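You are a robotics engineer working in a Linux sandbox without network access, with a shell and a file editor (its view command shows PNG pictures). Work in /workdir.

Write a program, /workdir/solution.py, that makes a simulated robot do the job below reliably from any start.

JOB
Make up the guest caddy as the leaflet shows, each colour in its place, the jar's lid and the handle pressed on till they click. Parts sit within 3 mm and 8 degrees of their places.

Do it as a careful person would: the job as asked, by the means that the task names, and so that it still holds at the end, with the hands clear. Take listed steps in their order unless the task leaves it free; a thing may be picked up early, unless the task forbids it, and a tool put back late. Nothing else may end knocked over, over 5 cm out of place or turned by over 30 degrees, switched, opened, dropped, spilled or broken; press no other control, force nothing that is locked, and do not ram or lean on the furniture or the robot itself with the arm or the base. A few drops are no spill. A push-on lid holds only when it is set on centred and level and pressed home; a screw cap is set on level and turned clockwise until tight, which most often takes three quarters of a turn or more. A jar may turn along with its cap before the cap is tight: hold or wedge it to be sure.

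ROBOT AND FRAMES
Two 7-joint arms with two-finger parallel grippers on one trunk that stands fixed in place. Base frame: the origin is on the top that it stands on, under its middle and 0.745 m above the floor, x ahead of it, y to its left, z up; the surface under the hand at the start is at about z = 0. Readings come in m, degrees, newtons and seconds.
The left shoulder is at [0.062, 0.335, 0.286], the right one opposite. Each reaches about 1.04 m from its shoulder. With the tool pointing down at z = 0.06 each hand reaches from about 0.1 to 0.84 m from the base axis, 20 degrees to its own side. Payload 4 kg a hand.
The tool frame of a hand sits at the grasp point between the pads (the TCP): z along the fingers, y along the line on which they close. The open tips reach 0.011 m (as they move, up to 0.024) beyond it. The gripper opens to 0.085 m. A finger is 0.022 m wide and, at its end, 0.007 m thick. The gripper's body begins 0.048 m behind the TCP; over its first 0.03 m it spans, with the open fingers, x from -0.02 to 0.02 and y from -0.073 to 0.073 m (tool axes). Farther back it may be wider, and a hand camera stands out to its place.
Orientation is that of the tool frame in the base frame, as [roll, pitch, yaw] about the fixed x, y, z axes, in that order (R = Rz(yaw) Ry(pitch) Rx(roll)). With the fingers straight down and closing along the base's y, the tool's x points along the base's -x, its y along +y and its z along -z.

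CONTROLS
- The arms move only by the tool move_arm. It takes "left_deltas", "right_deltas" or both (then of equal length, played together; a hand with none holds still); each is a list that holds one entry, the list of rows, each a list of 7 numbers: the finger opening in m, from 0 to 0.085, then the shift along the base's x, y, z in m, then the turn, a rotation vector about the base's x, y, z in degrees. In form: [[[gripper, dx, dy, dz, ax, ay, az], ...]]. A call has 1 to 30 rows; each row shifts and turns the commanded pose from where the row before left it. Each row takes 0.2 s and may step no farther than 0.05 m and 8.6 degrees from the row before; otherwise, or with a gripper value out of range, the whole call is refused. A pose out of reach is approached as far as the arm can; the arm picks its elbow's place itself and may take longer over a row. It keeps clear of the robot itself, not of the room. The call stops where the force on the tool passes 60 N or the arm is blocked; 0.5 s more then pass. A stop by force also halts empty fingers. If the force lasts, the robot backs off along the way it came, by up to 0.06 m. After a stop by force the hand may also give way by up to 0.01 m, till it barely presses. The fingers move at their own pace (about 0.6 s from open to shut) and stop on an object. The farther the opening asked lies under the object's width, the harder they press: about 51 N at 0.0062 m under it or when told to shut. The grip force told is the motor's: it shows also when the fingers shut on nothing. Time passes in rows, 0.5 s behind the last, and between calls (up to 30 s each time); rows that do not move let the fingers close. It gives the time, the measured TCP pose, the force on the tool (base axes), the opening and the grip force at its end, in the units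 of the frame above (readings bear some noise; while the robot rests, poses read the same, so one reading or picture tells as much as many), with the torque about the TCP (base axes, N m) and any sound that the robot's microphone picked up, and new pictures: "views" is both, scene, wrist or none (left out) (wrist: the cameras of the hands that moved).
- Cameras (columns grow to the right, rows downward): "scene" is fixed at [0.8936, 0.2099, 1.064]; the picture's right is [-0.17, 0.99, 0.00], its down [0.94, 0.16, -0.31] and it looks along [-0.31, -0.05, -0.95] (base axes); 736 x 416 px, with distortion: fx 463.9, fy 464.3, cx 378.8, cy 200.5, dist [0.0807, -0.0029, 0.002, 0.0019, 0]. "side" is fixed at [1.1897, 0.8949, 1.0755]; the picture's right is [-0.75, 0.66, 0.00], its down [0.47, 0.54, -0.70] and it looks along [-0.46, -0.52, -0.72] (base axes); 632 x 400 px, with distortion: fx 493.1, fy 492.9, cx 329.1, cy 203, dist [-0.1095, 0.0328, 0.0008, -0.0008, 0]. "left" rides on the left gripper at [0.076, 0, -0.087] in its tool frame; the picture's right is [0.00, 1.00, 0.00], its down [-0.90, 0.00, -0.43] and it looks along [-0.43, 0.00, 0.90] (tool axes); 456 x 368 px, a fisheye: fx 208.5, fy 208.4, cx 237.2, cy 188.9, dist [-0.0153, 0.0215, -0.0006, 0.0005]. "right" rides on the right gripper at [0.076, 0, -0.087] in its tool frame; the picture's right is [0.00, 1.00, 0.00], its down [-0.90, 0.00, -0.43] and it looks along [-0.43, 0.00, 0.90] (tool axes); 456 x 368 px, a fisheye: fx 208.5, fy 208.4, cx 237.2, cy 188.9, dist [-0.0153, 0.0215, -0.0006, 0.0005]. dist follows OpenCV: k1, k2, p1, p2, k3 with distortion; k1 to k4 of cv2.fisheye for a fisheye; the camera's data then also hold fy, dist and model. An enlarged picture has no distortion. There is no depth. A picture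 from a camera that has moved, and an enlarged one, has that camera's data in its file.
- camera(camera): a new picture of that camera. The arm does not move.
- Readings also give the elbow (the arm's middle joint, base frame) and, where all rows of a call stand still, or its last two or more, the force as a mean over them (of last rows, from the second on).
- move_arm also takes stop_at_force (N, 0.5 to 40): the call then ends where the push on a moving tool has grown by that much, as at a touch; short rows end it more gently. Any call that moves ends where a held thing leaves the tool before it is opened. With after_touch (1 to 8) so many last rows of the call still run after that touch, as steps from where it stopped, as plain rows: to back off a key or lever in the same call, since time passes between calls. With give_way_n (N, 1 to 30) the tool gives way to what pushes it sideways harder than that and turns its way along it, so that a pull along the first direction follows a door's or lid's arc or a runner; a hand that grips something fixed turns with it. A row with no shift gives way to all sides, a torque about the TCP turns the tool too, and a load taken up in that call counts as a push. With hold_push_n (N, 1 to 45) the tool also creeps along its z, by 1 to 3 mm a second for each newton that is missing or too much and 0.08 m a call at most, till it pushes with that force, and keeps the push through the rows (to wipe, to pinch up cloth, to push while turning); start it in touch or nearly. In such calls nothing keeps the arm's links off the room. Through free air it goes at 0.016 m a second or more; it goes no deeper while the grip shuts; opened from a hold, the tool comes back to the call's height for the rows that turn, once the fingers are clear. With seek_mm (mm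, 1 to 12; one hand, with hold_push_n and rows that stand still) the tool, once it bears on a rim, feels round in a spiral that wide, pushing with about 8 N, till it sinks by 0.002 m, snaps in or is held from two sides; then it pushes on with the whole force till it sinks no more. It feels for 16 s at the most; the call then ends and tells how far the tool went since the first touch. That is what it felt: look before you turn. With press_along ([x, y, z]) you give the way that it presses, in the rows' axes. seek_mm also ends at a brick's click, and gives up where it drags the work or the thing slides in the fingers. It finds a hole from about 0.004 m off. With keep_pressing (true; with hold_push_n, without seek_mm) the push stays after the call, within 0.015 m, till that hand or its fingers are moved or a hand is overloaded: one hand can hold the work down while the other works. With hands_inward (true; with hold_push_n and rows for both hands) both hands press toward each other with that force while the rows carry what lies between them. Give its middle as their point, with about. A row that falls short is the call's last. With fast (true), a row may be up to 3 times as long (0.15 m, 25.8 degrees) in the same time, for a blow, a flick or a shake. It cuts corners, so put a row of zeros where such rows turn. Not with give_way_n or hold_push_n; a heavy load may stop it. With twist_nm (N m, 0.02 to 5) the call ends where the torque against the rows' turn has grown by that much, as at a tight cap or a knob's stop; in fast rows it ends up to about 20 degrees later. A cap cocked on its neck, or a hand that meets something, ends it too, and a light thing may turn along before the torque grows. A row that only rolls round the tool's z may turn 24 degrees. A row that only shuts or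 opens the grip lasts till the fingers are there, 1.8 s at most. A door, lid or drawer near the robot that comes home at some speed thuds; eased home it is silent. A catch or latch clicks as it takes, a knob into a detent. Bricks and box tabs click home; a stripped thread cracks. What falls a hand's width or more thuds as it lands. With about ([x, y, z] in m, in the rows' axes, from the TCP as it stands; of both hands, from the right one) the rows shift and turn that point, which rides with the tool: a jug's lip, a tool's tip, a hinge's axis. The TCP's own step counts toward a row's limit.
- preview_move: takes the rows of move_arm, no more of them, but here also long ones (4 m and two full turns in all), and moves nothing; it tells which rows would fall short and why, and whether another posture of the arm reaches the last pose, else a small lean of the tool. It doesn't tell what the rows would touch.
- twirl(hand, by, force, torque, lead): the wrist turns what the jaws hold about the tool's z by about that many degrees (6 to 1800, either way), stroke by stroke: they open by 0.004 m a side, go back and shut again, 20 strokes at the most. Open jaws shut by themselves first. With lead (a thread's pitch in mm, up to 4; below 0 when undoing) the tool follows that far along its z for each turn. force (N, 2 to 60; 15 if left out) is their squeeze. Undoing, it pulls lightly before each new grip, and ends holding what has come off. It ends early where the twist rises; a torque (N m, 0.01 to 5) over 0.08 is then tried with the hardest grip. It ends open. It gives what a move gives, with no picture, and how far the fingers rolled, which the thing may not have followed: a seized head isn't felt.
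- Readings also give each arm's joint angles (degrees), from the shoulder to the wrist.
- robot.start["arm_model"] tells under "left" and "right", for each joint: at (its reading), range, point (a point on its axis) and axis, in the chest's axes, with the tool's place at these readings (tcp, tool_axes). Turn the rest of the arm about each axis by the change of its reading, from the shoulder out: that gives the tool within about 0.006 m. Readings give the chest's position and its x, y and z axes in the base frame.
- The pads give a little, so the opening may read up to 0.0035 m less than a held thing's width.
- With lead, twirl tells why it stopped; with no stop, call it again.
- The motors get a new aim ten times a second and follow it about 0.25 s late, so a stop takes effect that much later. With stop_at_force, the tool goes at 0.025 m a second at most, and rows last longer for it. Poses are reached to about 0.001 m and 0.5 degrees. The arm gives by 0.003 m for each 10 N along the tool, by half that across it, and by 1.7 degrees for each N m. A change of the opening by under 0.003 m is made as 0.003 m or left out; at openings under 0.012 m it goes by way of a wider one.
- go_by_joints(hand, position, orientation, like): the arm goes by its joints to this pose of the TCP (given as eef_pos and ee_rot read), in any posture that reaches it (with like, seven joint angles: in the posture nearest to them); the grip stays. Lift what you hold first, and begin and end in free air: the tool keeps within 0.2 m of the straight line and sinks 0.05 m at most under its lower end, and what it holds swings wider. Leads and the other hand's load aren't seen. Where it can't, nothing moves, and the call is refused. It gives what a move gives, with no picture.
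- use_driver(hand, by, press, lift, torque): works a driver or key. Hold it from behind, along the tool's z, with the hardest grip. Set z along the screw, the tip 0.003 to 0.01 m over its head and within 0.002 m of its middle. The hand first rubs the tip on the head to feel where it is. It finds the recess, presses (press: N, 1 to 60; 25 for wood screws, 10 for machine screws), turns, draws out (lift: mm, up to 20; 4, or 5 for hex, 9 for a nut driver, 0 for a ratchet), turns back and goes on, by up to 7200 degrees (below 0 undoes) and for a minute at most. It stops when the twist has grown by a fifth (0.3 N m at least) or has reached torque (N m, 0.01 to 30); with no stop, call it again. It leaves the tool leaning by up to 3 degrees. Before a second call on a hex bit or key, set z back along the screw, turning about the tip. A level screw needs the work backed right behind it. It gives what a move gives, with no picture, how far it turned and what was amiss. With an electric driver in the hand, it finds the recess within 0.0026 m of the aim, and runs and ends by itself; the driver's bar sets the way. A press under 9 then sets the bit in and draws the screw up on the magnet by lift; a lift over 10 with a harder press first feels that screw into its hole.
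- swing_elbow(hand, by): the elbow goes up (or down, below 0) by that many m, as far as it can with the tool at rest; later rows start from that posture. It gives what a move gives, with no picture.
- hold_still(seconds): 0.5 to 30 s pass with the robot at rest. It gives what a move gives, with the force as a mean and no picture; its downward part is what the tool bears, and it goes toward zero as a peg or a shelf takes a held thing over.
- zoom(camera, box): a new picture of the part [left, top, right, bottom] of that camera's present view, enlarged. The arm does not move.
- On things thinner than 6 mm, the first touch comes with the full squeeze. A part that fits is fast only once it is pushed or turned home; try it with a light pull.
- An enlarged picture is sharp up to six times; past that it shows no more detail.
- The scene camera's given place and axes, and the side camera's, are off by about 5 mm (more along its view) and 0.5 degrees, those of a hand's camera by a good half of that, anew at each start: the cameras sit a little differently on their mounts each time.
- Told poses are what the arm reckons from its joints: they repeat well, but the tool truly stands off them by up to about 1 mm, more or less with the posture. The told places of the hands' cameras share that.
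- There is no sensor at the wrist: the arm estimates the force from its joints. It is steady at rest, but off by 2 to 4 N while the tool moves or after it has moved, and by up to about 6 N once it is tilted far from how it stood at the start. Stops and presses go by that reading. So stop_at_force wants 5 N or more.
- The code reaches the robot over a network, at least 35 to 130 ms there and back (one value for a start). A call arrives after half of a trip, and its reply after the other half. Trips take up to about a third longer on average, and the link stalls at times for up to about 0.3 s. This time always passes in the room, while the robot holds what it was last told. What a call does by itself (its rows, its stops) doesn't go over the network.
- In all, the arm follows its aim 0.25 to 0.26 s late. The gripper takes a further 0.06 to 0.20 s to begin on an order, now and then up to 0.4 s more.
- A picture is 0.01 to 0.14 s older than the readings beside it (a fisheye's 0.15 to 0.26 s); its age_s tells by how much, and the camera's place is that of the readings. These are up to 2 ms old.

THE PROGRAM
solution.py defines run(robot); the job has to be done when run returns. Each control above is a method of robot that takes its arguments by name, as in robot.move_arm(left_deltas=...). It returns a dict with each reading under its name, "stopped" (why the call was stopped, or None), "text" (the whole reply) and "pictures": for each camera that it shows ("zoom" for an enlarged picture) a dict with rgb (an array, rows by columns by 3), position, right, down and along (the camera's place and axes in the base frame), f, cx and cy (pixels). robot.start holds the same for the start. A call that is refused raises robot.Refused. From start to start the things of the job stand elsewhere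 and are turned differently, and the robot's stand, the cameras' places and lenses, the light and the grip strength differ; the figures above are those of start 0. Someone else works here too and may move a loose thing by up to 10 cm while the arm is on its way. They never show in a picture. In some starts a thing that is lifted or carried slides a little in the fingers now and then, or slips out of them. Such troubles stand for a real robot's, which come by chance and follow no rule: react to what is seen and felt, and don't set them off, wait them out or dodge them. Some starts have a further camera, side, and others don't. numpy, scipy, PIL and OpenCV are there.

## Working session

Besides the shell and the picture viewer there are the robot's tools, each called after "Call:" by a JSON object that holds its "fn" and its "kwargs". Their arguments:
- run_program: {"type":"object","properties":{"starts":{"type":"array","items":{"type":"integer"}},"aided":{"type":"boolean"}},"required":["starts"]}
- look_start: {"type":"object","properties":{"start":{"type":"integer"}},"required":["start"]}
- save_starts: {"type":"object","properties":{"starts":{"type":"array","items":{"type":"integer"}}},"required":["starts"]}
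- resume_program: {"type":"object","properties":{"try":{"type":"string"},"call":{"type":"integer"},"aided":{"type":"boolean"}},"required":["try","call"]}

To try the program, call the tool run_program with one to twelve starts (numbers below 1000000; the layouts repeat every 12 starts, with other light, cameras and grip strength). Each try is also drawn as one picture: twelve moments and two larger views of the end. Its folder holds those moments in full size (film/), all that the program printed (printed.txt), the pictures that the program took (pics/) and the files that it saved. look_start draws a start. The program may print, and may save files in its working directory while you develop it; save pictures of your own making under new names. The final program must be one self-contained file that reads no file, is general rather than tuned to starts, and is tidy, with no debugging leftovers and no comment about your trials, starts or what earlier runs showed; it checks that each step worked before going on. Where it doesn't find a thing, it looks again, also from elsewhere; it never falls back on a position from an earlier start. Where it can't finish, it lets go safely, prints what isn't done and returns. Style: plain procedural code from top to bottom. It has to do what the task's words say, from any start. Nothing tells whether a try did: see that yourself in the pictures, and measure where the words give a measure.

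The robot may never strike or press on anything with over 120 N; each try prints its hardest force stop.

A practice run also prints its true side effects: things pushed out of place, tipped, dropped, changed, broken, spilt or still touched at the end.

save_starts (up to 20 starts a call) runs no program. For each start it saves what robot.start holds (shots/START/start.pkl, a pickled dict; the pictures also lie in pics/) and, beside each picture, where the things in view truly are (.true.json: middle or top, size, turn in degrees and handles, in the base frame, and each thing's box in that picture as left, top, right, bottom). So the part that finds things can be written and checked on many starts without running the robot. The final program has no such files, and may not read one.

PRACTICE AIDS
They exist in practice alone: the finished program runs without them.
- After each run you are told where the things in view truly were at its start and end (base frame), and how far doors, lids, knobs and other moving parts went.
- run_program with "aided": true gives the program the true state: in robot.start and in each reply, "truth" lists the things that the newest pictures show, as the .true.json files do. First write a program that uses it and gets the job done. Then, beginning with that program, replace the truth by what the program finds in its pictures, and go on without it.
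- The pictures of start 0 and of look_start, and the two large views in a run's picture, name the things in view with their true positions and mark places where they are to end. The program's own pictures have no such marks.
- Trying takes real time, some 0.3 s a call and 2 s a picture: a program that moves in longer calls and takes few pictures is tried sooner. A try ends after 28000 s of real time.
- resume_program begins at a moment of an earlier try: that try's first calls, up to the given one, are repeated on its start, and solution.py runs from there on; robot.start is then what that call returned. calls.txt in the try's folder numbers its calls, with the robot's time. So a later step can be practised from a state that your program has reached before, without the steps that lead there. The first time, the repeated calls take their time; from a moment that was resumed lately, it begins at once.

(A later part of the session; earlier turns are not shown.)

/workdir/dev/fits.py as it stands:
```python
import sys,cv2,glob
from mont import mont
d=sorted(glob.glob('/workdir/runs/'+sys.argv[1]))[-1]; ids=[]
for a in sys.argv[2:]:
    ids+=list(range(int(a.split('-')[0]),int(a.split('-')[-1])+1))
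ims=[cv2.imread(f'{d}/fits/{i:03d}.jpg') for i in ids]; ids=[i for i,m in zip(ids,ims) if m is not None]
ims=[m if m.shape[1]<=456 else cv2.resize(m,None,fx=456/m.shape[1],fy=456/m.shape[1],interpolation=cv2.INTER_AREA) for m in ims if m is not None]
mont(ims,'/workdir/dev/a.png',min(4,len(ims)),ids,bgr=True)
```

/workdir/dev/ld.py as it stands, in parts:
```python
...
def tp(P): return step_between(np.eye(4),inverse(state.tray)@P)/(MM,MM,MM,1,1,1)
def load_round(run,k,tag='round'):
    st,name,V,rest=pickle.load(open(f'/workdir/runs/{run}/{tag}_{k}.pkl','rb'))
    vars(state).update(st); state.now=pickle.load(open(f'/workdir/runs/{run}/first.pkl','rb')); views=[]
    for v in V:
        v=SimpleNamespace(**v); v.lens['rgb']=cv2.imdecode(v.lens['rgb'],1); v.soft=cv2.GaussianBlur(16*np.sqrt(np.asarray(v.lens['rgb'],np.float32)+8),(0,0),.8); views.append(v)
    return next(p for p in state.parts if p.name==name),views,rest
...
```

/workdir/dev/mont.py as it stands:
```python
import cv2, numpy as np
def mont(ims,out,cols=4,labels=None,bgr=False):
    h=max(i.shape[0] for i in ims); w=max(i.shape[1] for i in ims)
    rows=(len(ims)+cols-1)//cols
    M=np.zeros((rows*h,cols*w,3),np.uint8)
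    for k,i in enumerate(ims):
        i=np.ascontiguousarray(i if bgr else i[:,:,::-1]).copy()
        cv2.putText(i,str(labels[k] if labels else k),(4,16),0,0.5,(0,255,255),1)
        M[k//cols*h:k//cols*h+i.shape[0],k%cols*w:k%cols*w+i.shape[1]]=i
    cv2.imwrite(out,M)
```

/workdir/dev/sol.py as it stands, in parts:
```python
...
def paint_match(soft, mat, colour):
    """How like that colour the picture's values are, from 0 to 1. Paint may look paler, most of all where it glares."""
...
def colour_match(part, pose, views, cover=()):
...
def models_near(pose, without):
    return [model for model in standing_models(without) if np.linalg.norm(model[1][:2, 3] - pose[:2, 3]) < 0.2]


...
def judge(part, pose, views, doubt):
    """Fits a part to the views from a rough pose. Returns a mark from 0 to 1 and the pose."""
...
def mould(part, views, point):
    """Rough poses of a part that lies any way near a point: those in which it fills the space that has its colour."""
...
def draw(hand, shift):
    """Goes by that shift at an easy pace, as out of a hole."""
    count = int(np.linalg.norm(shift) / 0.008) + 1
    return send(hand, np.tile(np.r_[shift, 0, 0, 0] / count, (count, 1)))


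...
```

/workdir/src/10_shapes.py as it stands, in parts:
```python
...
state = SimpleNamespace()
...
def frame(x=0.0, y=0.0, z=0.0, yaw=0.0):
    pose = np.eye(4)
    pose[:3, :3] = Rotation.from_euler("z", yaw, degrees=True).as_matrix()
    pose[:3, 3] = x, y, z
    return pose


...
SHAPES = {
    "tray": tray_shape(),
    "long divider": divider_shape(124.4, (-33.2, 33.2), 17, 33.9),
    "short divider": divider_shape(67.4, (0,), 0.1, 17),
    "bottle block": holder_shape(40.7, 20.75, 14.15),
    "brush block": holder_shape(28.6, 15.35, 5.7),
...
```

Call:
{"fn": "run_program", "kwargs": {"starts": [16,18,20,24,25,26]}}

```text
start 16: the program ran to its end; ended at 1149 s after 715 calls; force stops 0; side effects: none; picture: runs/026_start16/film.png
truly, at the start (base frame, m): long divider middle [0.668, 0.21, 0.029], turned 90.0 degrees; short divider middle [0.605, -0.045, 0.029], turned 90.0 degrees; short divider middle [0.605, 0.465, 0.029], turned 90.0 degrees; bottle block middle [0.437, 0.005, 0.034], turned 90.0 degrees; bottle block middle [0.437, 0.415, 0.034], turned 90.0 degrees; toothbrush block middle [0.537, -0.102, 0.034], turned -94.0 degrees; soap dish middle [0.522, -0.005, 0.034], turned 90.0 degrees; lavender soap middle [0.676, -0.089, 0.023], turned -129.0 degrees; travel shampoo bottle middle [0.673, -0.013, 0.054], turned 43.0 degrees; travel conditioner bottle middle [0.548, 0.567, 0.054], turned -172.0 degrees; travel body wash bottle middle [0.595, -0.17, 0.054], turned 135.0 degrees; travel lotion bottle middle [0.472, -0.165, 0.054], turned 118.0 degrees; travel toothbrush middle [0.428, 0.554, 0.076], turned 90.0 degrees; travel toothbrush middle [0.478, 0.602, 0.076], turned 90.0 degrees; bath cap carton middle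 [0.437, 0.502, 0.047], turned 90.0 degrees; nail kit carton middle [0.65, 0.439, 0.047], turned 6.0 degrees
truly, at the end (base frame, m): long divider middle [0.544, 0.211, 0.035], turned 90.0 degrees; short divider middle [0.544, 0.177, 0.035], turned 180.0 degrees; short divider middle [0.545, 0.244, 0.035], turned -180.0 degrees; bottle block middle [0.511, 0.132, 0.04], turned 90.0 degrees; bottle block middle [0.511, 0.288, 0.04], turned 90.0 degrees; toothbrush block middle [0.511, 0.211, 0.04], turned -90.0 degrees; soap dish middle [0.58, 0.127, 0.053], turned 90.0 degrees; lavender soap middle [0.676, -0.089, 0.023], turned -129.0 degrees; travel shampoo bottle middle [0.673, -0.013, 0.054], turned 43.0 degrees; travel conditioner bottle middle [0.548, 0.567, 0.054], turned -172.0 degrees; travel body wash bottle middle [0.595, -0.17, 0.054], turned 135.0 degrees; travel lotion bottle middle [0.472, -0.165, 0.054], turned 118.0 degrees; travel toothbrush middle [0.428, 0.554, 0.076], turned 90.0 degrees; travel toothbrush middle [0.478, 0.602, 0.076], turned 90.0 degrees; bath cap carton middle [0.437, 0.502, 0.047], turned 90.0 degrees; nail kit carton middle [0.65, 0.439, 0.047], turned 6.0 degrees
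Stopped: the soap dish was not found
Not done: soap dish, green bottle, yellow bottle, blue bottle, pink bottle, teal toothbrush, red toothbrush, jar, soap, jar's lid, orange carton, white carton, handle

start 18: the program ran to its end; ended at 1498 s after 885 calls; force stops 0; side effects: none; picture: runs/026_start18/film.png
truly, at the start (base frame, m): long divider middle [0.55, -0.041, 0.029], turned 45.0 degrees; short divider middle [0.325, -0.177, 0.029], turned 45.0 degrees; short divider middle [0.686, 0.184, 0.029], turned 45.0 degrees; bottle block middle [0.242, -0.023, 0.034], turned 45.0 degrees; bottle block middle [0.532, 0.267, 0.034], turned 45.0 degrees; toothbrush block middle [0.171, -0.093, 0.034], turned 45.0 degrees; soap dish middle [0.295, -0.09, 0.034], turned 45.0 degrees; lavender soap middle [0.378, -0.209, 0.023], turned 45.0 degrees; travel shampoo bottle middle [0.161, -0.168, 0.054], turned 1.0 degrees; travel conditioner bottle middle [0.73, 0.327, 0.054], turned -147.0 degrees; travel body wash bottle middle [0.318, -0.236, 0.054], turned 119.0 degrees; travel lotion bottle middle [0.231, -0.127, 0.054], turned 11.0 degrees; travel toothbrush middle [0.624, 0.372, 0.076], turned 45.0 degrees; travel toothbrush middle [0.693, 0.371, 0.076], turned 45.0 degrees; bath cap carton middle [0.593, 0.329, 0.047], turned 45.0 degrees; nail kit carton middle [0.694, 0.12, 0.047], turned -46.0 degrees
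truly, at the end (base frame, m): long divider middle [0.463, 0.045, 0.035], turned 45.0 degrees; short divider middle [0.439, 0.022, 0.035], turned -45.0 degrees; short divider middle [0.487, 0.069, 0.035], turned -45.0 degrees; bottle block middle [0.384, 0.013, 0.04], turned 46.0 degrees; bottle block middle [0.494, 0.124, 0.04], turned 45.0 degrees; toothbrush block middle [0.438, 0.07, 0.046], turned -135.0 degrees; soap dish middle [0.431, -0.034, 0.04], turned 45.0 degrees; lavender soap middle [0.431, -0.034, 0.067], turned 45.0 degrees; travel shampoo bottle middle [0.37, -0.002, 0.06], turned 1.0 degrees; travel conditioner bottle middle [0.399, 0.027, 0.06], turned -132.0 degrees; travel body wash bottle middle [0.479, 0.109, 0.06], turned 119.0 degrees; travel lotion bottle middle [0.51, 0.139, 0.06], turned 11.0 degrees; travel toothbrush middle [0.423, 0.064, 0.082], turned 46.0 degrees; travel toothbrush middle [0.444, 0.085, 0.082], turned 44.0 degrees; bath cap carton middle [0.527, 0.062, 0.053], turned 45.0 degrees; nail kit carton middle [0.557, 0.092, 0.053], turned -135.0 degrees
Stopped: there is no way to take the handle
Not done: handle

start 20: the program ran to its end; ended at 1164 s after 749 calls; force stops 0; side effects: none; picture: runs/026_start20/film.png
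truly, at the start (base frame, m): long divider middle [0.668, 0.21, 0.029], turned 90.0 degrees; short divider middle [0.605, -0.045, 0.029], turned 90.0 degrees; short divider middle [0.605, 0.465, 0.029], turned 90.0 degrees; bottle block middle [0.437, 0.005, 0.034], turned 90.0 degrees; bottle block middle [0.437, 0.415, 0.034], turned 90.0 degrees; toothbrush block middle [0.457, -0.091, 0.034], turned -88.0 degrees; soap dish middle [0.522, -0.005, 0.034], turned 90.0 degrees; lavender soap middle [0.528, -0.18, 0.023], turned 149.0 degrees; travel shampoo bottle middle [0.687, -0.146, 0.054], turned -48.0 degrees; travel conditioner bottle middle [0.566, 0.595, 0.054], turned -85.0 degrees; travel body wash bottle middle [0.408, -0.153, 0.054], turned 125.0 degrees; travel lotion bottle middle [0.652, -0.095, 0.054], turned 178.0 degrees; travel toothbrush middle [0.428, 0.554, 0.076], turned 90.0 degrees; travel toothbrush middle [0.478, 0.602, 0.076], turned 90.0 degrees; bath cap carton middle [0.437, 0.502, 0.047], turned 90.0 degrees; nail kit carton middle [0.56, 0.429, 0.047], turned -179.0 degrees
truly, at the end (base frame, m): long divider middle [0.545, 0.21, 0.035], turned 90.0 degrees; short divider middle [0.545, 0.177, 0.035], turned 180.0 degrees; short divider middle [0.544, 0.243, 0.035], turned 0.0 degrees; bottle block middle [0.512, 0.133, 0.04], turned 90.0 degrees; bottle block middle [0.512, 0.288, 0.04], turned 89.0 degrees; toothbrush block middle [0.51, 0.211, 0.04], turned -90.0 degrees; soap dish middle [0.579, 0.132, 0.04], turned 90.0 degrees; lavender soap middle [0.579, 0.131, 0.067], turned 90.0 degrees; travel shampoo bottle middle [0.513, 0.112, 0.06], turned -47.0 degrees; travel conditioner bottle middle [0.513, 0.153, 0.06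], turned -86.0 degrees; travel body wash bottle middle [0.511, 0.266, 0.06], turned 125.0 degrees; travel lotion bottle middle [0.513, 0.308, 0.06], turned 177.0 degrees; travel toothbrush middle [0.513, 0.196, 0.082], turned 89.0 degrees; travel toothbrush middle [0.512, 0.226, 0.082], turned 89.0 degrees; bath cap carton middle [0.579, 0.267, 0.053], turned 90.0 degrees; nail kit carton middle [0.579, 0.309, 0.053], turned -90.0 degrees

start 24: the program ran to its end; ended at 659 s after 387 calls; force stops 0; side effects: none; picture: runs/026_start24/film.png
truly, at the start (base frame, m): long divider middle [0.668, 0.21, 0.029], turned 90.0 degrees; short divider middle [0.605, -0.045, 0.029], turned 90.0 degrees; short divider middle [0.605, 0.465, 0.029], turned 90.0 degrees; bottle block middle [0.437, 0.005, 0.034], turned 90.0 degrees; bottle block middle [0.437, 0.415, 0.034], turned 90.0 degrees; toothbrush block middle [0.437, -0.095, 0.034], turned 90.0 degrees; soap dish middle [0.667, -0.11, 0.034], turned 174.0 degrees; lavender soap middle [0.665, -0.03, 0.023], turned 90.0 degrees; travel shampoo bottle middle [0.562, -0.194, 0.054], turned 146.0 degrees; travel conditioner bottle middle [0.688, 0.553, 0.054], turned 137.0 degrees; travel body wash bottle middle [0.644, -0.179, 0.054], turned -74.0 degrees; travel lotion bottle middle [0.492, -0.188, 0.054], turned -65.0 degrees; travel toothbrush middle [0.428, 0.554, 0.076], turned 90.0 degrees; travel toothbrush middle [0.478, 0.602, 0.076], turned 90.0 degrees; bath cap carton middle [0.437, 0.502, 0.047], turned 90.0 degrees; nail kit carton middle [0.522, 0.406, 0.047], turned 90.0 degrees
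truly, at the end (base frame, m): long divider middle [0.545, 0.209, 0.035], turned 90.0 degrees; short divider middle [0.545, 0.177, 0.035], turned -180.0 degrees; short divider middle [0.545, 0.243, 0.035], turned 0.0 degrees; bottle block middle [0.512, 0.132, 0.04], turned 90.0 degrees; bottle block middle [0.498, 0.308, 0.066], turned 90.0 degrees; toothbrush block middle [0.437, -0.095, 0.034], turned 90.0 degrees; soap dish middle [0.667, -0.11, 0.034], turned 174.0 degrees; lavender soap middle [0.665, -0.03, 0.023], turned 90.0 degrees; travel shampoo bottle middle [0.562, -0.194, 0.054], turned 146.0 degrees; travel conditioner bottle middle [0.688, 0.553, 0.054], turned 137.0 degrees; travel body wash bottle middle [0.644, -0.179, 0.054], turned -74.0 degrees; travel lotion bottle middle [0.492, -0.188, 0.054], turned -65.0 degrees; travel toothbrush middle [0.428, 0.554, 0.076], turned 90.0 degrees; travel toothbrush middle [0.478, 0.602, 0.076], turned 90.0 degrees; bath cap carton middle [0.437, 0.502, 0.047], turned 90.0 degrees; nail kit carton middle [0.522, 0.406, 0.047], turned 90.0 degrees
Stopped: there is no way to take the right bottle block
Not done: right bottle block, toothbrush block, soap dish, green bottle, yellow bottle, blue bottle, pink bottle, teal toothbrush, red toothbrush, jar, soap, jar's lid, orange carton, white carton, handle

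start 25: the program ran to its end; ended at 1354 s after 851 calls; force stops 0; side effects: none; picture: runs/026_start25/film.png
truly, at the start (base frame, m): long divider middle [0.668, 0.21, 0.029], turned 90.0 degrees; short divider middle [0.605, -0.045, 0.029], turned 90.0 degrees; short divider middle [0.605, 0.465, 0.029], turned 90.0 degrees; bottle block middle [0.528, 0.003, 0.034], turned 28.0 degrees; bottle block middle [0.437, 0.415, 0.034], turned 90.0 degrees; toothbrush block middle [0.521, -0.177, 0.034], turned 138.0 degrees; soap dish middle [0.625, -0.183, 0.034], turned -145.0 degrees; lavender soap middle [0.668, -0.016, 0.023], turned 37.0 degrees; travel shampoo bottle middle [0.652, -0.09, 0.054], turned 173.0 degrees; travel conditioner bottle middle [0.438, 0.595, 0.054], turned 166.0 degrees; travel body wash bottle middle [0.45, -0.119, 0.054], turned 58.0 degrees; travel lotion bottle middle [0.567, -0.076, 0.054], turned -40.0 degrees; travel toothbrush middle [0.428, 0.554, 0.076], turned 90.0 degrees; travel toothbrush middle [0.478, 0.602, 0.076], turned 90.0 degrees; bath cap carton middle [0.437, 0.502, 0.047], turned 90.0 degrees; nail kit carton middle [0.522, 0.406, 0.047], turned 90.0 degrees
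truly, at the end (base frame, m): long divider middle [0.545, 0.21, 0.035], turned 90.0 degrees; short divider middle [0.544, 0.176, 0.035], turned 180.0 degrees; short divider middle [0.545, 0.242, 0.035], turned 0.0 degrees; bottle block middle [0.512, 0.132, 0.04], turned 90.0 degrees; bottle block middle [0.512, 0.287, 0.04], turned 90.0 degrees; toothbrush block middle [0.509, 0.208, 0.04], turned -90.0 degrees; soap dish middle [0.578, 0.131, 0.04], turned -90.0 degrees; lavender soap middle [0.579, 0.131, 0.067], turned 90.0 degrees; travel shampoo bottle middle [0.513, 0.112, 0.06], turned 174.0 degrees; travel conditioner bottle middle [0.513, 0.153, 0.06], turned -179.0 degrees; travel body wash bottle middle [0.512, 0.266, 0.06], turned 57.0 degrees; travel lotion bottle middle [0.512, 0.308, 0.06], turned -40.0 degrees; travel toothbrush middle [0.513, 0.194, 0.082], turned 88.0 degrees; travel toothbrush middle [0.512, 0.223, 0.082], turned 91.0 degrees; bath cap carton middle [0.579, 0.267, 0.053], turned 90.0 degrees; nail kit carton middle [0.578, 0.309, 0.053], turned 90.0 degrees

start 26: the program ran to its end; ended at 1191 s after 739 calls; force stops 0; side effects: none; picture: runs/026_start26/film.png
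truly, at the start (base frame, m): long divider middle [0.55, -0.041, 0.029], turned 45.0 degrees; short divider middle [0.325, -0.177, 0.029], turned 45.0 degrees; short divider middle [0.686, 0.184, 0.029], turned 45.0 degrees; bottle block middle [0.242, -0.023, 0.034], turned 45.0 degrees; bottle block middle [0.572, 0.325, 0.034], turned 59.0 degrees; toothbrush block middle [0.171, -0.093, 0.034], turned 45.0 degrees; soap dish middle [0.295, -0.09, 0.034], turned 45.0 degrees; lavender soap middle [0.356, -0.235, 0.023], turned 93.0 degrees; travel shampoo bottle middle [0.316, -0.298, 0.054], turned 28.0 degrees; travel conditioner bottle middle [0.771, 0.259, 0.054], turned -121.0 degrees; travel body wash bottle middle [0.188, -0.163, 0.054], turned 76.0 degrees; travel lotion bottle middle [0.267, -0.177, 0.054], turned -179.0 degrees; travel toothbrush middle [0.624, 0.372, 0.076], turned 45.0 degrees; travel toothbrush middle [0.693, 0.371, 0.076], turned 45.0 degrees; bath cap carton middle [0.784, 0.175, 0.047], turned -132.0 degrees; nail kit carton middle [0.585, 0.201, 0.047], turned 45.0 degrees
truly, at the end (base frame, m): long divider middle [0.463, 0.046, 0.035], turned 45.0 degrees; short divider middle [0.44, 0.023, 0.035], turned -45.0 degrees; short divider middle [0.486, 0.07, 0.035], turned -45.0 degrees; bottle block middle [0.385, 0.014, 0.04], turned 46.0 degrees; bottle block middle [0.496, 0.125, 0.04], turned 45.0 degrees; toothbrush block middle [0.438, 0.071, 0.04], turned 45.0 degrees; soap dish middle [0.432, -0.033, 0.04], turned 45.0 degrees; lavender soap middle [0.432, -0.032, 0.067], turned 45.0 degrees; travel shampoo bottle middle [0.37, -0.001, 0.06], turned 28.0 degrees; travel conditioner bottle middle [0.399, 0.028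, 0.06], turned -120.0 degrees; travel body wash bottle middle [0.481, 0.11, 0.06], turned 76.0 degrees; travel lotion bottle middle [0.51, 0.139, 0.06], turned -179.0 degrees; travel toothbrush middle [0.431, 0.057, 0.082], turned 45.0 degrees; travel toothbrush middle [0.45, 0.08, 0.082], turned 43.0 degrees; bath cap carton middle [0.528, 0.062, 0.053], turned -135.0 degrees; nail kit carton middle [0.557, 0.092, 0.053], turned 45.0 degrees
```

```bash
cd /workdir; N=400 python3 dev/sm.py 026 | grep -v "over .* True" | awk '/^026/{n=0} {n++; if(n<26) print}' | cut -c1-165
```

```text
026_start16 placed 6 max [0.6 0.7 0.9] snaps [] END real 1532 Stopped: the soap dish was not found
Not done: soap dish, green bottle, yellow bottle, blue bottle, pink bottle, teal toothbrush, red toothbrush, jar, soap, jar's lid, orange carton, white carton, han
  <> [24] trued right [-1.12 1.51 -2.56] [0.07 -0.2 -0. ] 0.5111 [np.float64(0.96), np.float64(0.96), np.float64(0.97), np.float64(0.95)]
  <> [46] trued left [2.05 -0.62 0.08] [-0.04 0. -0.01] 0.4098 [np.float64(0.94), np.float64(0.88), np.float64(0.85), np.float64(0.91)]
  <long divider> [110] fit 5 look_after long divider 0.49 [0.27 0.79 -0.15 0.28 0.02 0.58]
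  <long divider> [110] fit 6 look_after long divider 0.94 [0.56 3.97 -1.08 5.59 0.28 0.06]
  <long divider> [110] fit 7 look_after long divider 0.6 [-0.77 0.18 0.64 0.13 -0.01 0.13]
  <long divider> [110] fit 8 look_after long divider 0.91 [0.46 4. 13.39 5.61 0.35 0.08]
  <long divider> [129] plan long divider place left 0.006 0.019 15.6794
  <left short div> [193] fit 24 look_after short divider 0.94 [-1.1 -1.08 2.3 1.14 0.45 -0.07]
  <left short div> [193] fit 26 look_after short divider 0.93 [-1.13 0.94 3.91 4.73 0.58 0.04]
  <left short div> [213] fit 30 look_after short divider 0.95 [-0.03 -0.12 4.25 -0.06 0. -0. ]
  <left short div> [213] plan left short divider place left 0.006 0.019 15.1537
  <left short div> [232] fit 32 measure_in_hand short divider 0.99 [-2.26 1.03 -0.12 0.08 0.26 0.05]
  <left short div> [264] fit 41 look_after short divider 0.94 [0.26 0.09 4.21 0.01 -0.04 -0.03]
  <right short di> [334] fit 56 look_after short divider 0.9 [-0.69 -2.09 -2.11 -4.52 0.62 0.12]
  <right short di> [334] fit 58 look_after short divider 0.9 [-0.69 -2.06 0.09 -4.42 0.62 0.12]
  <left bottle bl> [348] ! move_arm ['heard: thud', 'stopped in row 5 (left hand): the held thing left the tool']
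  <left bottle bl> [349] LOST left bottle block [-99.45 -189.77 159.83 -0.22 0.21 0.12]
  <left bottle bl> [353] find_again left bottle block 0.9209 [-106.85 -204.52 -0.02 -0.25 0.07 0.39]
  <left bottle bl> [353] plan left bottle block place left 0.058 0.071 15.7494
  <soap dish> [459] ! move_arm ['stopped in row 2 (left hand): the held thing left the tool']
  <soap dish> [459] LOST soap dish [33.56 -78.8 61.65 0.03 -0.09 0.02]
  <soap dish> [476] dump round 1 soap dish
  <soap dish> [510] dump round 2 soap dish
026_start18 placed 18 max [2.2 1.3 2. ] snaps [0] END real 1973 Stopped: there is no way to take the handle
Not done: handle
  <> [26] trued right [1.83 0.79 6.18] [-0.08 0.03 0.05] 1.2369 [np.float64(0.92), np.float64(0.96), np.float64(0.92), np.float64(0.9)]
  <> [46] trued left [-0.45 -0.67 -3.12] [0.07 -0.15 0.04] 0.6239 [np.float64(0.86), np.float64(0.85), np.float64(0.89), np.float64(0.86)]
  <long divider> [105] fit 6 look_after long divider 0.96 [0.04 -2.28 0.15 -0.75 -0.78 -0.08]
  <long divider> [105] fit 8 look_after long divider 0.96 [0.02 -2.27 -0.1 -0.75 -0.76 -0.07]
  <left short div> [140] fit 15 look_after short divider 0.95 [-0.77 -2.78 0.66 -4.1 -0.04 0.07]
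  <left short div> [140] PLACE left short divider True [-2.22 -0.95 -0.68] in tray [-0.9 -35.44 4.82]
  <right short di> [164] fit 18 measure_host tray 0.9 [-1.83 -2.2 -0.07 -0.02 -0.01 -0.1 ]
  <left bottle bl> [188] doubted toothbrush block 1.0019 [2.01 -0.17 -0.23 -0.13 -0.18 0.46]
  <toothbrush blo> [285] fit 40 measure_in_hand brush block 0.91 [-0.46 -0.57 4.16 0.05 -0.35 0.05]
  <soap dish> [309] fit 46 measure_in_hand dish 0.66 [-2.09 0.26 0.87 0.01 0.91 -0.01]
  <soap dish> [309] fit 47 measure_in_hand dish 0.67 [-2.09 0.25 0.87 0.04 0.84 0.01]
  <soap dish> [310] fit 48 measure_in_hand dish 0.69 [-6.8 -0.26 4.97 0.1 9.41 0.41]
  <soap dish> [310] fit 49 measure_in_hand dish 0.61 [-4.66 0.04 -15.9 -0.07 -4.51 0.1 ]
  <soap dish> [310] fit 50 measure_in_hand dish 0.74 [-6.78 -0.44 4.91 0.25 -12.46 0.63]
  <soap dish> [310] fit 51 measure_in_hand dish 0.6 [0.54 0.01 -20.82 -0.09 0.23 0.05]
  <soap dish> [310] fit 52 measure_in_hand dish 0.45 [-2.46 0.92 -14.87 0.26 8.5 0.45]
  <soap dish> [310] fit 53 measure_in_hand dish 0.54 [-0.54 0.53 0.61 0.05 2.69 -0.06]
  <soap dish> [310] fit 54 measure_in_hand dish 0.46 [2.61 0.47 -6.32 0.15 -0.29 0.23]
  <soap dish> [310] fit 55 measure_in_hand dish 0.57 [13.08 0.19 0.21 0.19 2.63 -0.17]
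  <soap dish> [310] fit 56 measure_in_hand dish 0.71 [-4.04 0.29 12.14 0.15 -3.53 0.03]
  <soap dish> [324] doubted white carton 0.3886 [-1.22 0.43 -0.18 -0.28 -0.56 0.38]
  <soap dish> [325] fit 59 grip dish 0.62 [-0.7 0.03 0.12 -0.46 -0.04 0.06]
  <soap dish> [325] fit 60 grip dish 0.62 [-0.7 -0.03 0.1 -0.59 -0.07 0.13]
026_start20 placed 19 max [1.4 1.  2.5] snaps [8, 21] END real 1599 
  <> [25] trued right [-0.53 -1.51 2.17] [0.04 0.21 -0.24] 0.4856 [np.float64(0.96), np.float64(0.94), np.float64(0.95), np.float64(0.96)]
  <> [45] trued left [-2.55 -1.36 2.52] [-0.05 -0.05 -0.18] 0.5092 [np.float64(0.88), np.float64(0.87), np.float64(0.82), np.float64(0.89)]
  <left short div> [115] doubted soap 0.9571 [-1.11 0.05 -0.87 0.09 0.1 0.15]
  <left short div> [141] fit 14 look_after short divider 0.82 [-0.7 -1.08 0.49 -2.34 0.39 -0.19]
  <yellow bottle> [354] fit 47 measure_host bottle block 0.88 [-0.3 2.18 0.02 -0.01 0.08 0.29]
  <yellow bottle> [364] fit 49 look_after bottle 0.68 [-0.13 0.01 0.09 -0.07 -0.08 0. ]
  <pink bottle> [443] fit 62 measure_host bottle block 0.69 [0.4 -0.82 0.09 0.06 0.02 -0.3 ]
  <pink bottle> [443] fit 63 measure_host bottle block 0.7 [1.12 -2.74 -0.23 0.07 0.04 -0.45]
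  <jar> [518] fit 77 grip jar 0.71 [0.29 0.1 -0. -0. 0. 0. ]
  <jar> [518] fit 78 grip jar 0.35 [6.67 -2.91 -1.16 0.97 -0.85 0. ]
  <jar's lid> [614] fit 92 measure_in_hand lid 0.9 [-0.46 -0.23 -2.42 0.05 -0.1 0. ]
  <handle> [720] fit 114 measure_in_hand handle 0.83 [-0.21 -0.14 2.71 0.19 0.89 0.03]
  <handle> [746] PLACE handle True [0.48 -0.9 2.49] in tray [0.48 -0.9 10.49]
026_start24 placed 4 max [0.5 0.8 0.7] snaps [] END real 901 Stopped: there is no way to take the right bottle block
Not done: right bottle block, toothbrush block, soap dish, green bottle, yellow bottle, blue bottle, pink bottle, teal toothbrush, red toothbrus
  <> [25] trued right [1.26 0.34 -6.17] [0.12 0.03 -0.09] 1.2335 [np.float64(0.96), np.float64(0.95), np.float64(0.94), np.float64(0.98)]
  <> [44] trued left [1.42 -2.62 1.01] [-0.35 -0.15 -0.19] 0.6944 [np.float64(0.96), np.float64(0.91), np.float64(0.92), np.float64(0.93)]
  <left bottle bl> [203] find_again left bottle block 1.0124 [-54.02 -213.38 -0.57 -0.09 0.48 -0.86]
  <left bottle bl> [203] plan left bottle block place left 0.058 0.071 15.74
  <right bottle b> [245] ! move_arm ['stopped in row 13 (left hand): the held thing left the tool']
  <right bottle b> [246] LOST right bottle block [-33.4 79.84 62.14 0.26 0.19 0.09]
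  <right bottle b> [261] dump round 1 right bottle block
  <right bottle b> [300] dump round 2 right bottle block
  <right bottle b> [316] dump round 3 right bottle block
  <right bottle b> [331] dump round 4 right bottle block
  <right bottle b> [348] dump round 5 right bottle block
  <right bottle b> [367] dump round 6 right bottle block
  <right bottle b> [385] dump round 7 right bottle block
  <right bottle b> [385] find_again right bottle block 0.6002 [-186.73 105.99 23.35 -132.31 8.27 113.19]
026_start25 placed 19 max [1.4 0.8 1.8] snaps [0, 12] END real 1914 
  <> [24] trued right [2. 3.05 4.69] [-0.07 0.05 0.14] 0.9386 [np.float64(0.96), np.float64(0.97), np.float64(0.95), np.float64(0.96)]
  <> [45] trued left [-0.38 0.97 -5.03] [0.03 -0.06 0.25] 1.0051 [np.float64(0.89), np.float64(0.9), np.float64(0.84), np.float64(0.88)]
  <left short div> [133] fit 15 look_after short divider 0.9 [-1.04 0.15 2.68 -0.53 0.05 -0.02]
  <right short di> [157] put right short divider short 22.7796 off [0.35 -0.26 22.78 -0.05 0.02 0.03] [-0.3, -1.7, 0.9]
  <right short di> [175] fit 22 look_after short divider 0.96 [-0.83 -0.44 -2.25 -0.11 0.24 0.06]
  <toothbrush blo> [284] fit 40 measure_in_hand brush block 0.94 [-0.16 -1.04 2.96 0.04 0. -0.06]
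  <green bottle> [377] fit 55 measure_host bottle block 0.97 [2.24 1.46 0.07 0. 0.03 -0.23]
  <blue bottle> [438] fit 67 measure_host bottle block 0.91 [2.42 -1.36 -0.14 0.01 -0. 0.01]
  <pink bottle> [466] fit 72 measure_host bottle block 0.8 [2.1 -1.6 0.33 0.03 -0.01 -0.09]
  <red toothbrush> [534] put red toothbrush short 3.3147 off [0.81 0.31 3.31 -0.07 0.24 0.13] [-0.9, -0.9, 1.8]
  <red toothbrush> [544] put red toothbrush short 3.1073 off [0.73 -0.83 3.11 0.04 -0.16 -0.24] [-0.1, -1.1, 2.4]
  <red toothbrush> [548] plan red toothbrush place left 0.0092 0.0152 14.4464
  <red toothbrush> [570] put red toothbrush short 2.8806 off [0.07 -0.02 2.88 -0.19 -0.31 0.06] [-0.2, -1.3, 1.7]
  <red toothbrush> [574] plan red toothbrush place left 0.0092 0.0152 14.4462
  <jar> [623] put jar short 3.3107 off [0.73 -0.41 3.31 0.09 -0.06 0.15] [-1.7, 0.3, 2.3]
  <jar> [626] fit 102 measure_in_hand jar 0.83 [0.07 -0.17 3.18 -0.26 0.22 0. ]
  <jar> [626] fit 103 measure_in_hand jar 0.74 [-1.96 0.3 4.57 0.27 2.37 -0.01]
  <orange carton> [753] grip 54.7 1.5
  <white carton> [805] fit 132 look_over soap 0.75 [2.48 -3.23 4.69 -1.7 -2.25 -0.33]
  <handle> [826] fit 139 measure_in_hand handle 0.84 [-0.32 -0.3 2.7 -0.01 0.53 -0.31]
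026_start26 placed 19 max [0.8 0.9 3.1] snaps [0, 18] END real 1647 
  <> [26] trued right [-0.47 -0.7 -3.78] [0.1 0.05 -0.01] 0.7551 [np.float64(0.89), np.float64(0.91), np.float64(0.87), np.float64(0.86)]
  <> [48] trued left [-0.34 -0.84 -3.77] [0.04 0.08 -0.22] 0.7542 [np.float64(0.86), np.float64(0.86), np.float64(0.89), np.float64(0.87)]
  <left short div> [144] fit 13 look_after short divider 0.88 [0.65 -2.35 1.74 -4.49 -0.51 0.15]
  <left short div> [144] fit 15 look_after short divider 0.88 [0.63 -2.37 2.54 -4.48 -0.49 0.14]
  <yellow bottle> [361] doubted jar 1.0158 [-50.87 48.69 0.01 -0.06 -0.01 0.03]
  <yellow bottle> [362] plan yellow bottle place left 0.027 0.04 15.7553
  <orange carton> [618] fit 93 measure_in_hand carton 0.95 [-2.3 -0.39 0.98 0.79 0.27 0.04]
  <handle> [712] fit 110 measure_in_hand handle 0.84 [-0.06 0.03 2.63 0. 0.32 -0.11]
  <handle> [719] put handle short 3.2542 off [0.5 -0.3 3.25 -0.13 0.06 0.02] [-2.1, 0.4, 2.1]
  <handle> [737] fit 115 look_after handle 0.82 [0.18 0.4 -3.62 0.24 -0.3 -0.03]
  <handle> [737] PLACE handle True [0.32 -0.46 3.13] in tray [0.55 -0.1 11.13]
```

```bash
cd /workdir/runs; cat > ../dev/slips.py <<'E'
import re,glob,sys,numpy as np
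from collections import Counter
n=Counter()
for pat in sys.argv[1:]:
  for d in sorted(glob.glob('/workdir/runs/'+pat+'*'),key=lambda s:(s.split('_start')[0],int(s.split('start')[-1]))):
    ev=[];step='';best={}
    try: L=open(d+'/log.txt').read().split('\n')
    except Exception: continue
    for l in L:
        l=re.sub(r'\s+',' ',l).replace('[ ','[')
        m=re.match(r'\[(\d+)\] STEP (.*) t ',l)
        if m: step=m[2]
        m=re.match(r'\[(\d+)\] fit \d+ measure_in_hand (.*?) ([\d.]+) \[(.*)\]',l)
        if m:
            v=[float(x) for x in m[4].split()]; k=int(m[1])
            if float(m[3])>best.get(k,(0,))[0]: best[k]=(float(m[3]),m[2],v)
        m=re.match(r'\[(\d+)\] LOST (.*?) \[(.*)\]',l)
        if m: ev.append((int(m[1]),'LOST '+m[2]+' z%d'%float(m[3].split()[2])))
    ev+=[(k,'%s %.0f'%(b[1],b[2][2])+(' rot%.0f'%b[2][4] if abs(b[2][4])>3 else '')) for k,b in best.items() if b[0]>.8 and (b[2][2]>3.2 or abs(b[2][4])>3)]
    print(d.split('/')[-1],'; '.join(f'[{k}] {e}' for k,e in sorted(ev)))
E
python3 ../dev/slips.py 015 019 025 026
```

```text
015_start1 
015_start2 
015_start4 
015_start5 
015_start6 
015_start9 
019_start12 [166] short divider 10 rot-10
019_start13 
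019_start14 [329] bottle 14
019_start15 
019_start16 [284] LOST green bottle z37
019_start17 
019_start18 [322] LOST green bottle z34
019_start19 
019_start20 [137] LOST right short divider z83
019_start21 
019_start22 [217] LOST toothbrush block z40; [239] brush block 4
019_start23 [310] bottle 17
025_start15 [185] LOST left bottle block z161; [203] LOST left bottle block z38; [256] bottle block 5
025_start16 [260] brush block 5; [367] bottle 5; [424] bottle 4
025_start17 
025_start18 [218] long divider 12; [276] long divider 11; [323] long divider 11; [378] long divider 11; [527] long divider 11; [714] LOST long divider z27
025_start19 [149] long divider 12
025_start20 [400] bottle 4; [617] LOST teal toothbrush z100; [698] brush 6 rot5; [823] LOST teal toothbrush z23; [925] brush -10 rot-11
026_start16 [349] LOST left bottle block z159; [459] LOST soap dish z61
026_start18 [285] brush block 4; [727] LOST handle z25; [776] handle 5
026_start20 
026_start24 [246] LOST right bottle block z62
026_start25 
026_start26 
```

```bash
cd /workdir/dev; cat > t5.py <<'E'
from ld import *
from mont import mont
ims=[]
for run in ('026_start16','026_start24'):
    part,views,rest=load_round(run,1)
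    print(run,part.name,tp(frame(*rest[0])),rest[1][0],rest[1][1] is not None and tp(rest[1][1]))
    ims+=[np.asarray(v.lens['rgb']) for v in views]
mont(ims,'a.png',3)
E
python3 t5.py; grep -A12 "LOST soap dish" ../runs/026_start16/log.txt | cut -c1-170; grep -A8 "LOST" ../runs/026_start24/log.txt | cut -c1-170
```

```text
026_start16 soap dish [ 33.52 -78.81  83.55  -0.07  -0.08  -0.08] 0.5956937799043063 [ 35.45 -77.48   4.37  -0.37   0.06   0.08]
026_start24 right bottle block [-33.32  79.74  84.14   0.05  -0.01   0.19] 0.49044585987261147 [-33.6   79.17   4.15   0.36   0.06  -0.  ]
[459] LOST soap dish [ 33.56 -78.8   61.65   0.03  -0.09   0.02]
[463]    fit 76 look_round dish 0.6 [ 1.68  1.28 -3.21 -0.37  0.06  0.04]
[463]    fit 77 look_round dish 0.6 [ 0.02  0.23 -0.   -0.    0.    0.05]
[476] dump round 1 soap dish
[483]     search soap dish 0.4882 0.4593 [-152.22  -93.07  -11.9    -0.24   -0.4    -0.69]
[484]     search soap dish 0.4157 0.495 [-152.78  189.8   -11.52    0.11   -0.07   -0.71]
[485]     search soap dish 0.4125 0.3861 [-196.33  120.58   28.14   69.8    68.01   69.26]
[486]     search soap dish 0.4597 0.4318 [-210.91  191.66   16.12    1.58   89.38   -0.79]
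[490]     search soap dish 0.3502 0.3456 [-169.21   98.35  -12.56   -0.19   -0.64   -0.25]
[491]     search soap dish 0.3328 0.345 [-168.07  192.33  -12.78    0.19    0.05   -1.2 ]
[492]     search soap dish 0.3289 0.3333 [-168.92  127.05  -12.53   -0.36   -0.52   -0.59]
[493]     search soap dish 0.3797 0.4139 [-187.15  118.19   30.1    69.04   68.88   68.48]
[494]     search soap dish 0.3793 0.3782 [-187.79   63.18   29.77   69.38   67.79   68.65]
[246] LOST right bottle block [-33.4   79.84  62.14   0.26   0.19   0.09]
[250]    fit 30 look_round bottle block 0.49 [ 0.15  0.17 -1.35  0.36  0.06 -0.  ]
[261] dump round 1 right bottle block
[268]     search right bottle block 0.2586 0.372 [-56.47 152.59   0.15  -0.04  -0.05   0.71]
[269]     search right bottle block 0.2551 0.3684 [-76.32 127.12  -0.24  -0.3    0.04 102.78]
[270]     search right bottle block 0.2418 0.8103 [179.29 126.15  29.3   70.09  70.14  68.63]
[271]     search right bottle block 0.2377 0.3388 [-195.18   48.78   29.3    19.67  118.16  116.7 ]
[272]     search right bottle block 0.2252 0.7599 [ 179.35 -245.27   29.22   70.05   70.11   68.64]
[273]     search right bottle block 0.2207 0.7133 [ 179.33 -180.38   29.45   70.21   70.1    68.92]
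```

View /workdir/dev/a.png

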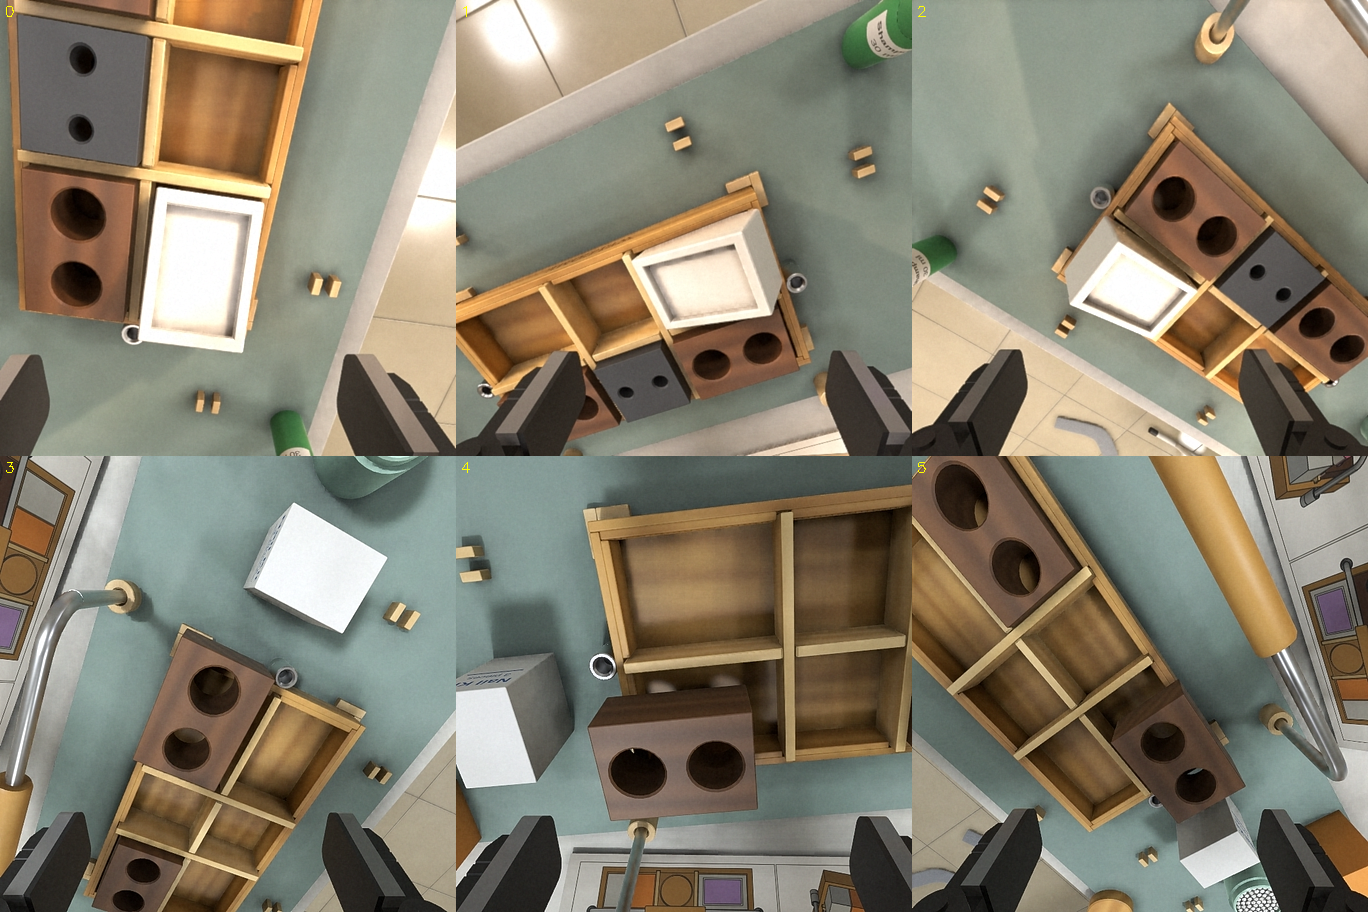

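```bash
cd /workdir/dev; cat > t5.py <<'E'
from ld import *
from mont import mont
ims=[]
for run in ('026_start16','026_start24'):
    part,views,rest=load_round(run,1); t=time.time()
    R=mould(part,views,rest[0]); print('t',time.time()-t)
    for r in R:
        m,p=judge(part,r,views,(7,7,9,12,12,12))
        print(tp(r@frame(z=.022)),'->',round(m,2),tp(p@frame(z=.022)),colour_match(part,p,views,models_near(p,part)))
    for v in views:
        a=paint_match(v.soft,np.median(state.mat_tints[v.camera],0),part.colour)
        im=np.repeat((a*255).astype(np.uint8)[...,None],3,2); v.lens['rgb']=im
        ims.append(dbg.draw(sol,v,[(SHAPES[part.kind],R[0])],1))
mont(ims,'a.png',3)
E
python3 t5.py
```

```text
t 4.146695852279663
[  34.67 -103.04   31.79   11.71  130.16 -122.37] -> 0.35 [  36.88 -105.7    45.97   11.09  128.06 -118.09] 0.5086544831567018
[  36.53 -105.4    35.62  102.87    7.46   -0.76] -> 0.35 [  34.23 -105.97   42.97   93.26    3.9    -0.53] 0.5016486515685518
[  40.1  -106.09   39.31  100.31   21.56   -6.83] -> 0.3 [  38.06 -104.17   48.86   96.67   18.63   -4.85] 0.4812930932926078
[  33.23  -77.94   14.22   -5.23 -168.72   10.9 ] -> 0.49 [  30.94  -78.21   33.81    0.24 -170.14   18.98] 0.3636509161332587
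[  35.23  -81.03   16.8  -158.91    3.38    0.37] -> 0.49 [  33.12  -78.55   30.58 -168.24    2.36    3.95] 0.34972013662914564
t 3.479851245880127
[-24.17  93.18  32.33 -60.67  53.79 -81.42] -> 0.34 [-28.29  92.    48.65 -66.93  56.17 -83.38] 0.44939796877898086
[ -33.64   81.08   16.58   -2.24 -176.2    32.42] -> 0.42 [ -30.65   76.51   29.19   -2.19 -179.46    6.42] 0.34626602647756316
[-56.15  80.48  67.08  60.38 -52.21 -75.5 ] -> 0.58 [-54.32  81.76  75.35  75.29 -63.33 -77.58] 0.4179714802247448
[-34.52  85.83  32.75  -1.77 148.72 -93.33] -> 0.31 [-30.4   85.23  48.4    1.8  148.12 -92.25] 0.3767628767597526
[ -34.93   93.25   13.8  -151.03   95.44  -19.3 ] -> 0.34 [ -35.49   92.73   36.9   140.76 -104.55   33.05] 0.4061385004965093
```

View /workdir/dev/a.png

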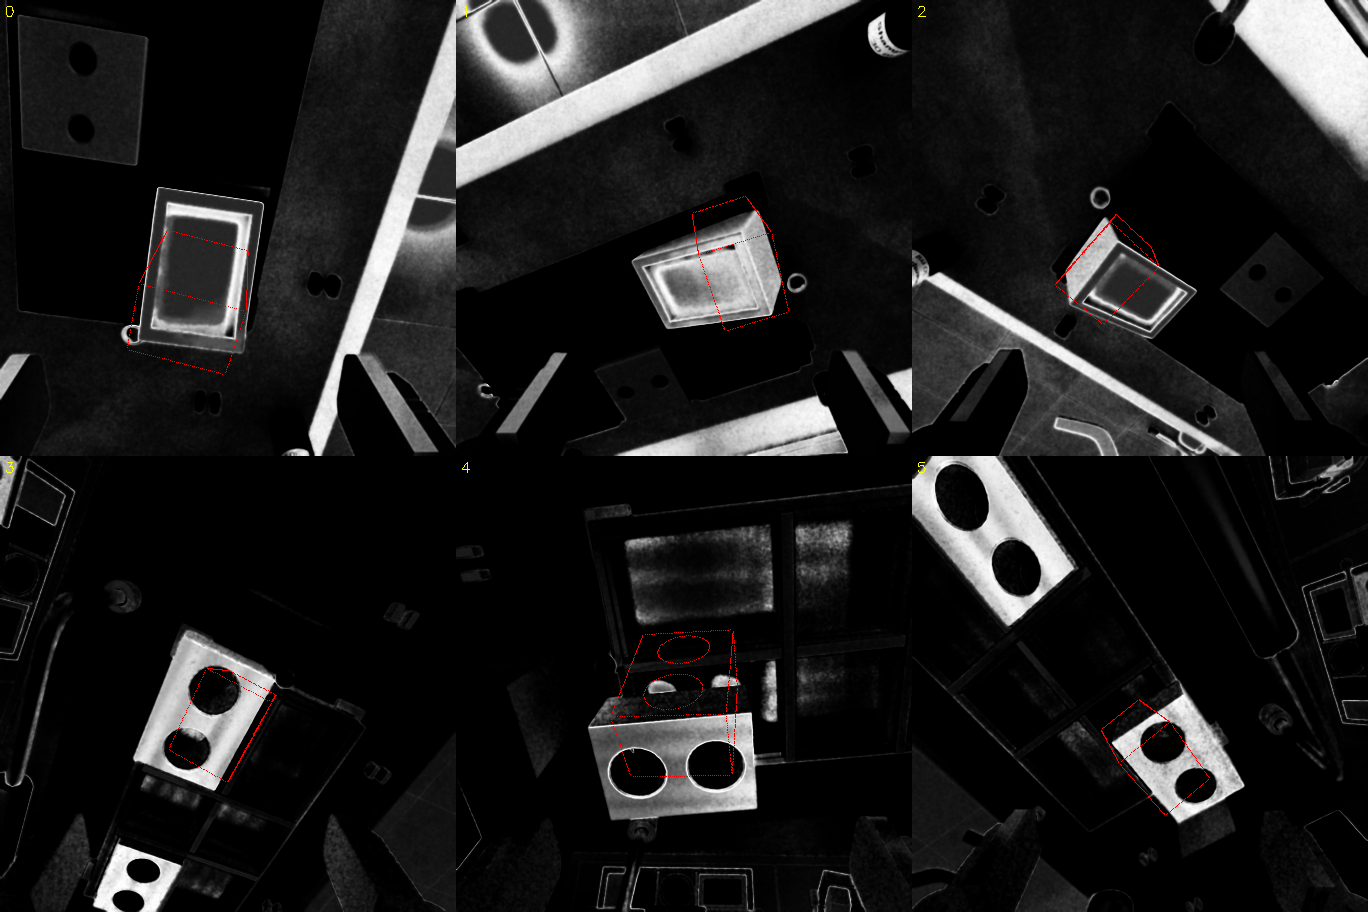

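```bash
cd /workdir; N=400 python3 dev/sm.py 026_start18 | grep -v "over .* True" | tail -n +26 | grep -v "measure_in_hand dish\|measure_in_hand brush 0.[3-7]" | cut -c1-165 | head -90; python3 dev/fits.py 2>/dev/null; cd dev; python3 fits.py 026_start18 46 59 41 42
```

```text
  <blue bottle> [418] fit 83 measure_host bottle block 0.91 [1.42 -2.09 0.02 -0.01 0.01 0.07]
  <teal toothbrus> [473] fit 95 measure_in_hand brush 0.89 [-0.61 0.3 2.89 0.07 1.84 -0.01]
  <teal toothbrus> [484] fit 99 look_after brush 0.86 [0.05 -0.22 2.68 0.13 -0.03 0.54]
  <red toothbrush> [492] fit 100 grip brush 0.43 [1.1 7.11 -0.02 0.13 -0.01 -4.94]
  <red toothbrush> [492] fit 101 grip brush 0.3 [0.3 0.1 -0.08 -0.02 0. -6.95]
  <red toothbrush> [515] PLACE red toothbrush True [-0.42 -0.53 2.03] in tray [-33.68 13.71 7.17]
  <soap> [568] fit 117 measure_host dish 0.92 [0.53 2.03 0.59 0. 0. -0.03]
  <handle> [727] ! move_arm ['stopped in row 4 (left hand): the held thing left the tool']
  <handle> [727] LOST handle [-123.21 1.49 25.28 -0.02 0.13 -0.49]
  <handle> [748] dump round 1 handle
  <handle> [755] find_again handle 0.9271 [-130.26 0.51 -0.03 -0.03 0.2 0.19]
  <handle> [755] plan handle place right 0.018 0.031 14.9388
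  <handle> [776] fit 153 measure_in_hand handle 0.94 [0.2 -0.11 4.85 0. 0.1 0.01]
  <handle> [777] fit 154 measure_host tray 0.96 [1.26 2.48 0. -0. -0.01 0.03]
  <handle> [787] fit 155 look_after handle 0.42 [0.02 -0.01 0.01 0.1 0.11 -0.04]
  <handle> [787] fit 156 look_after handle 0.39 [-0.55 0.23 -0.7 0.54 -1.28 -1.06]
  <handle> [807] dump round 2 handle
  <handle> [836] dump round 3 handle
  <handle> [853] dump round 4 handle
  <handle> [867] dump round 5 handle
  <handle> [883] dump round 6 handle
  <handle> [883] find_again handle 0.7015 [78.65 -7.17 49.68 95. -12.03 -143.81]
```

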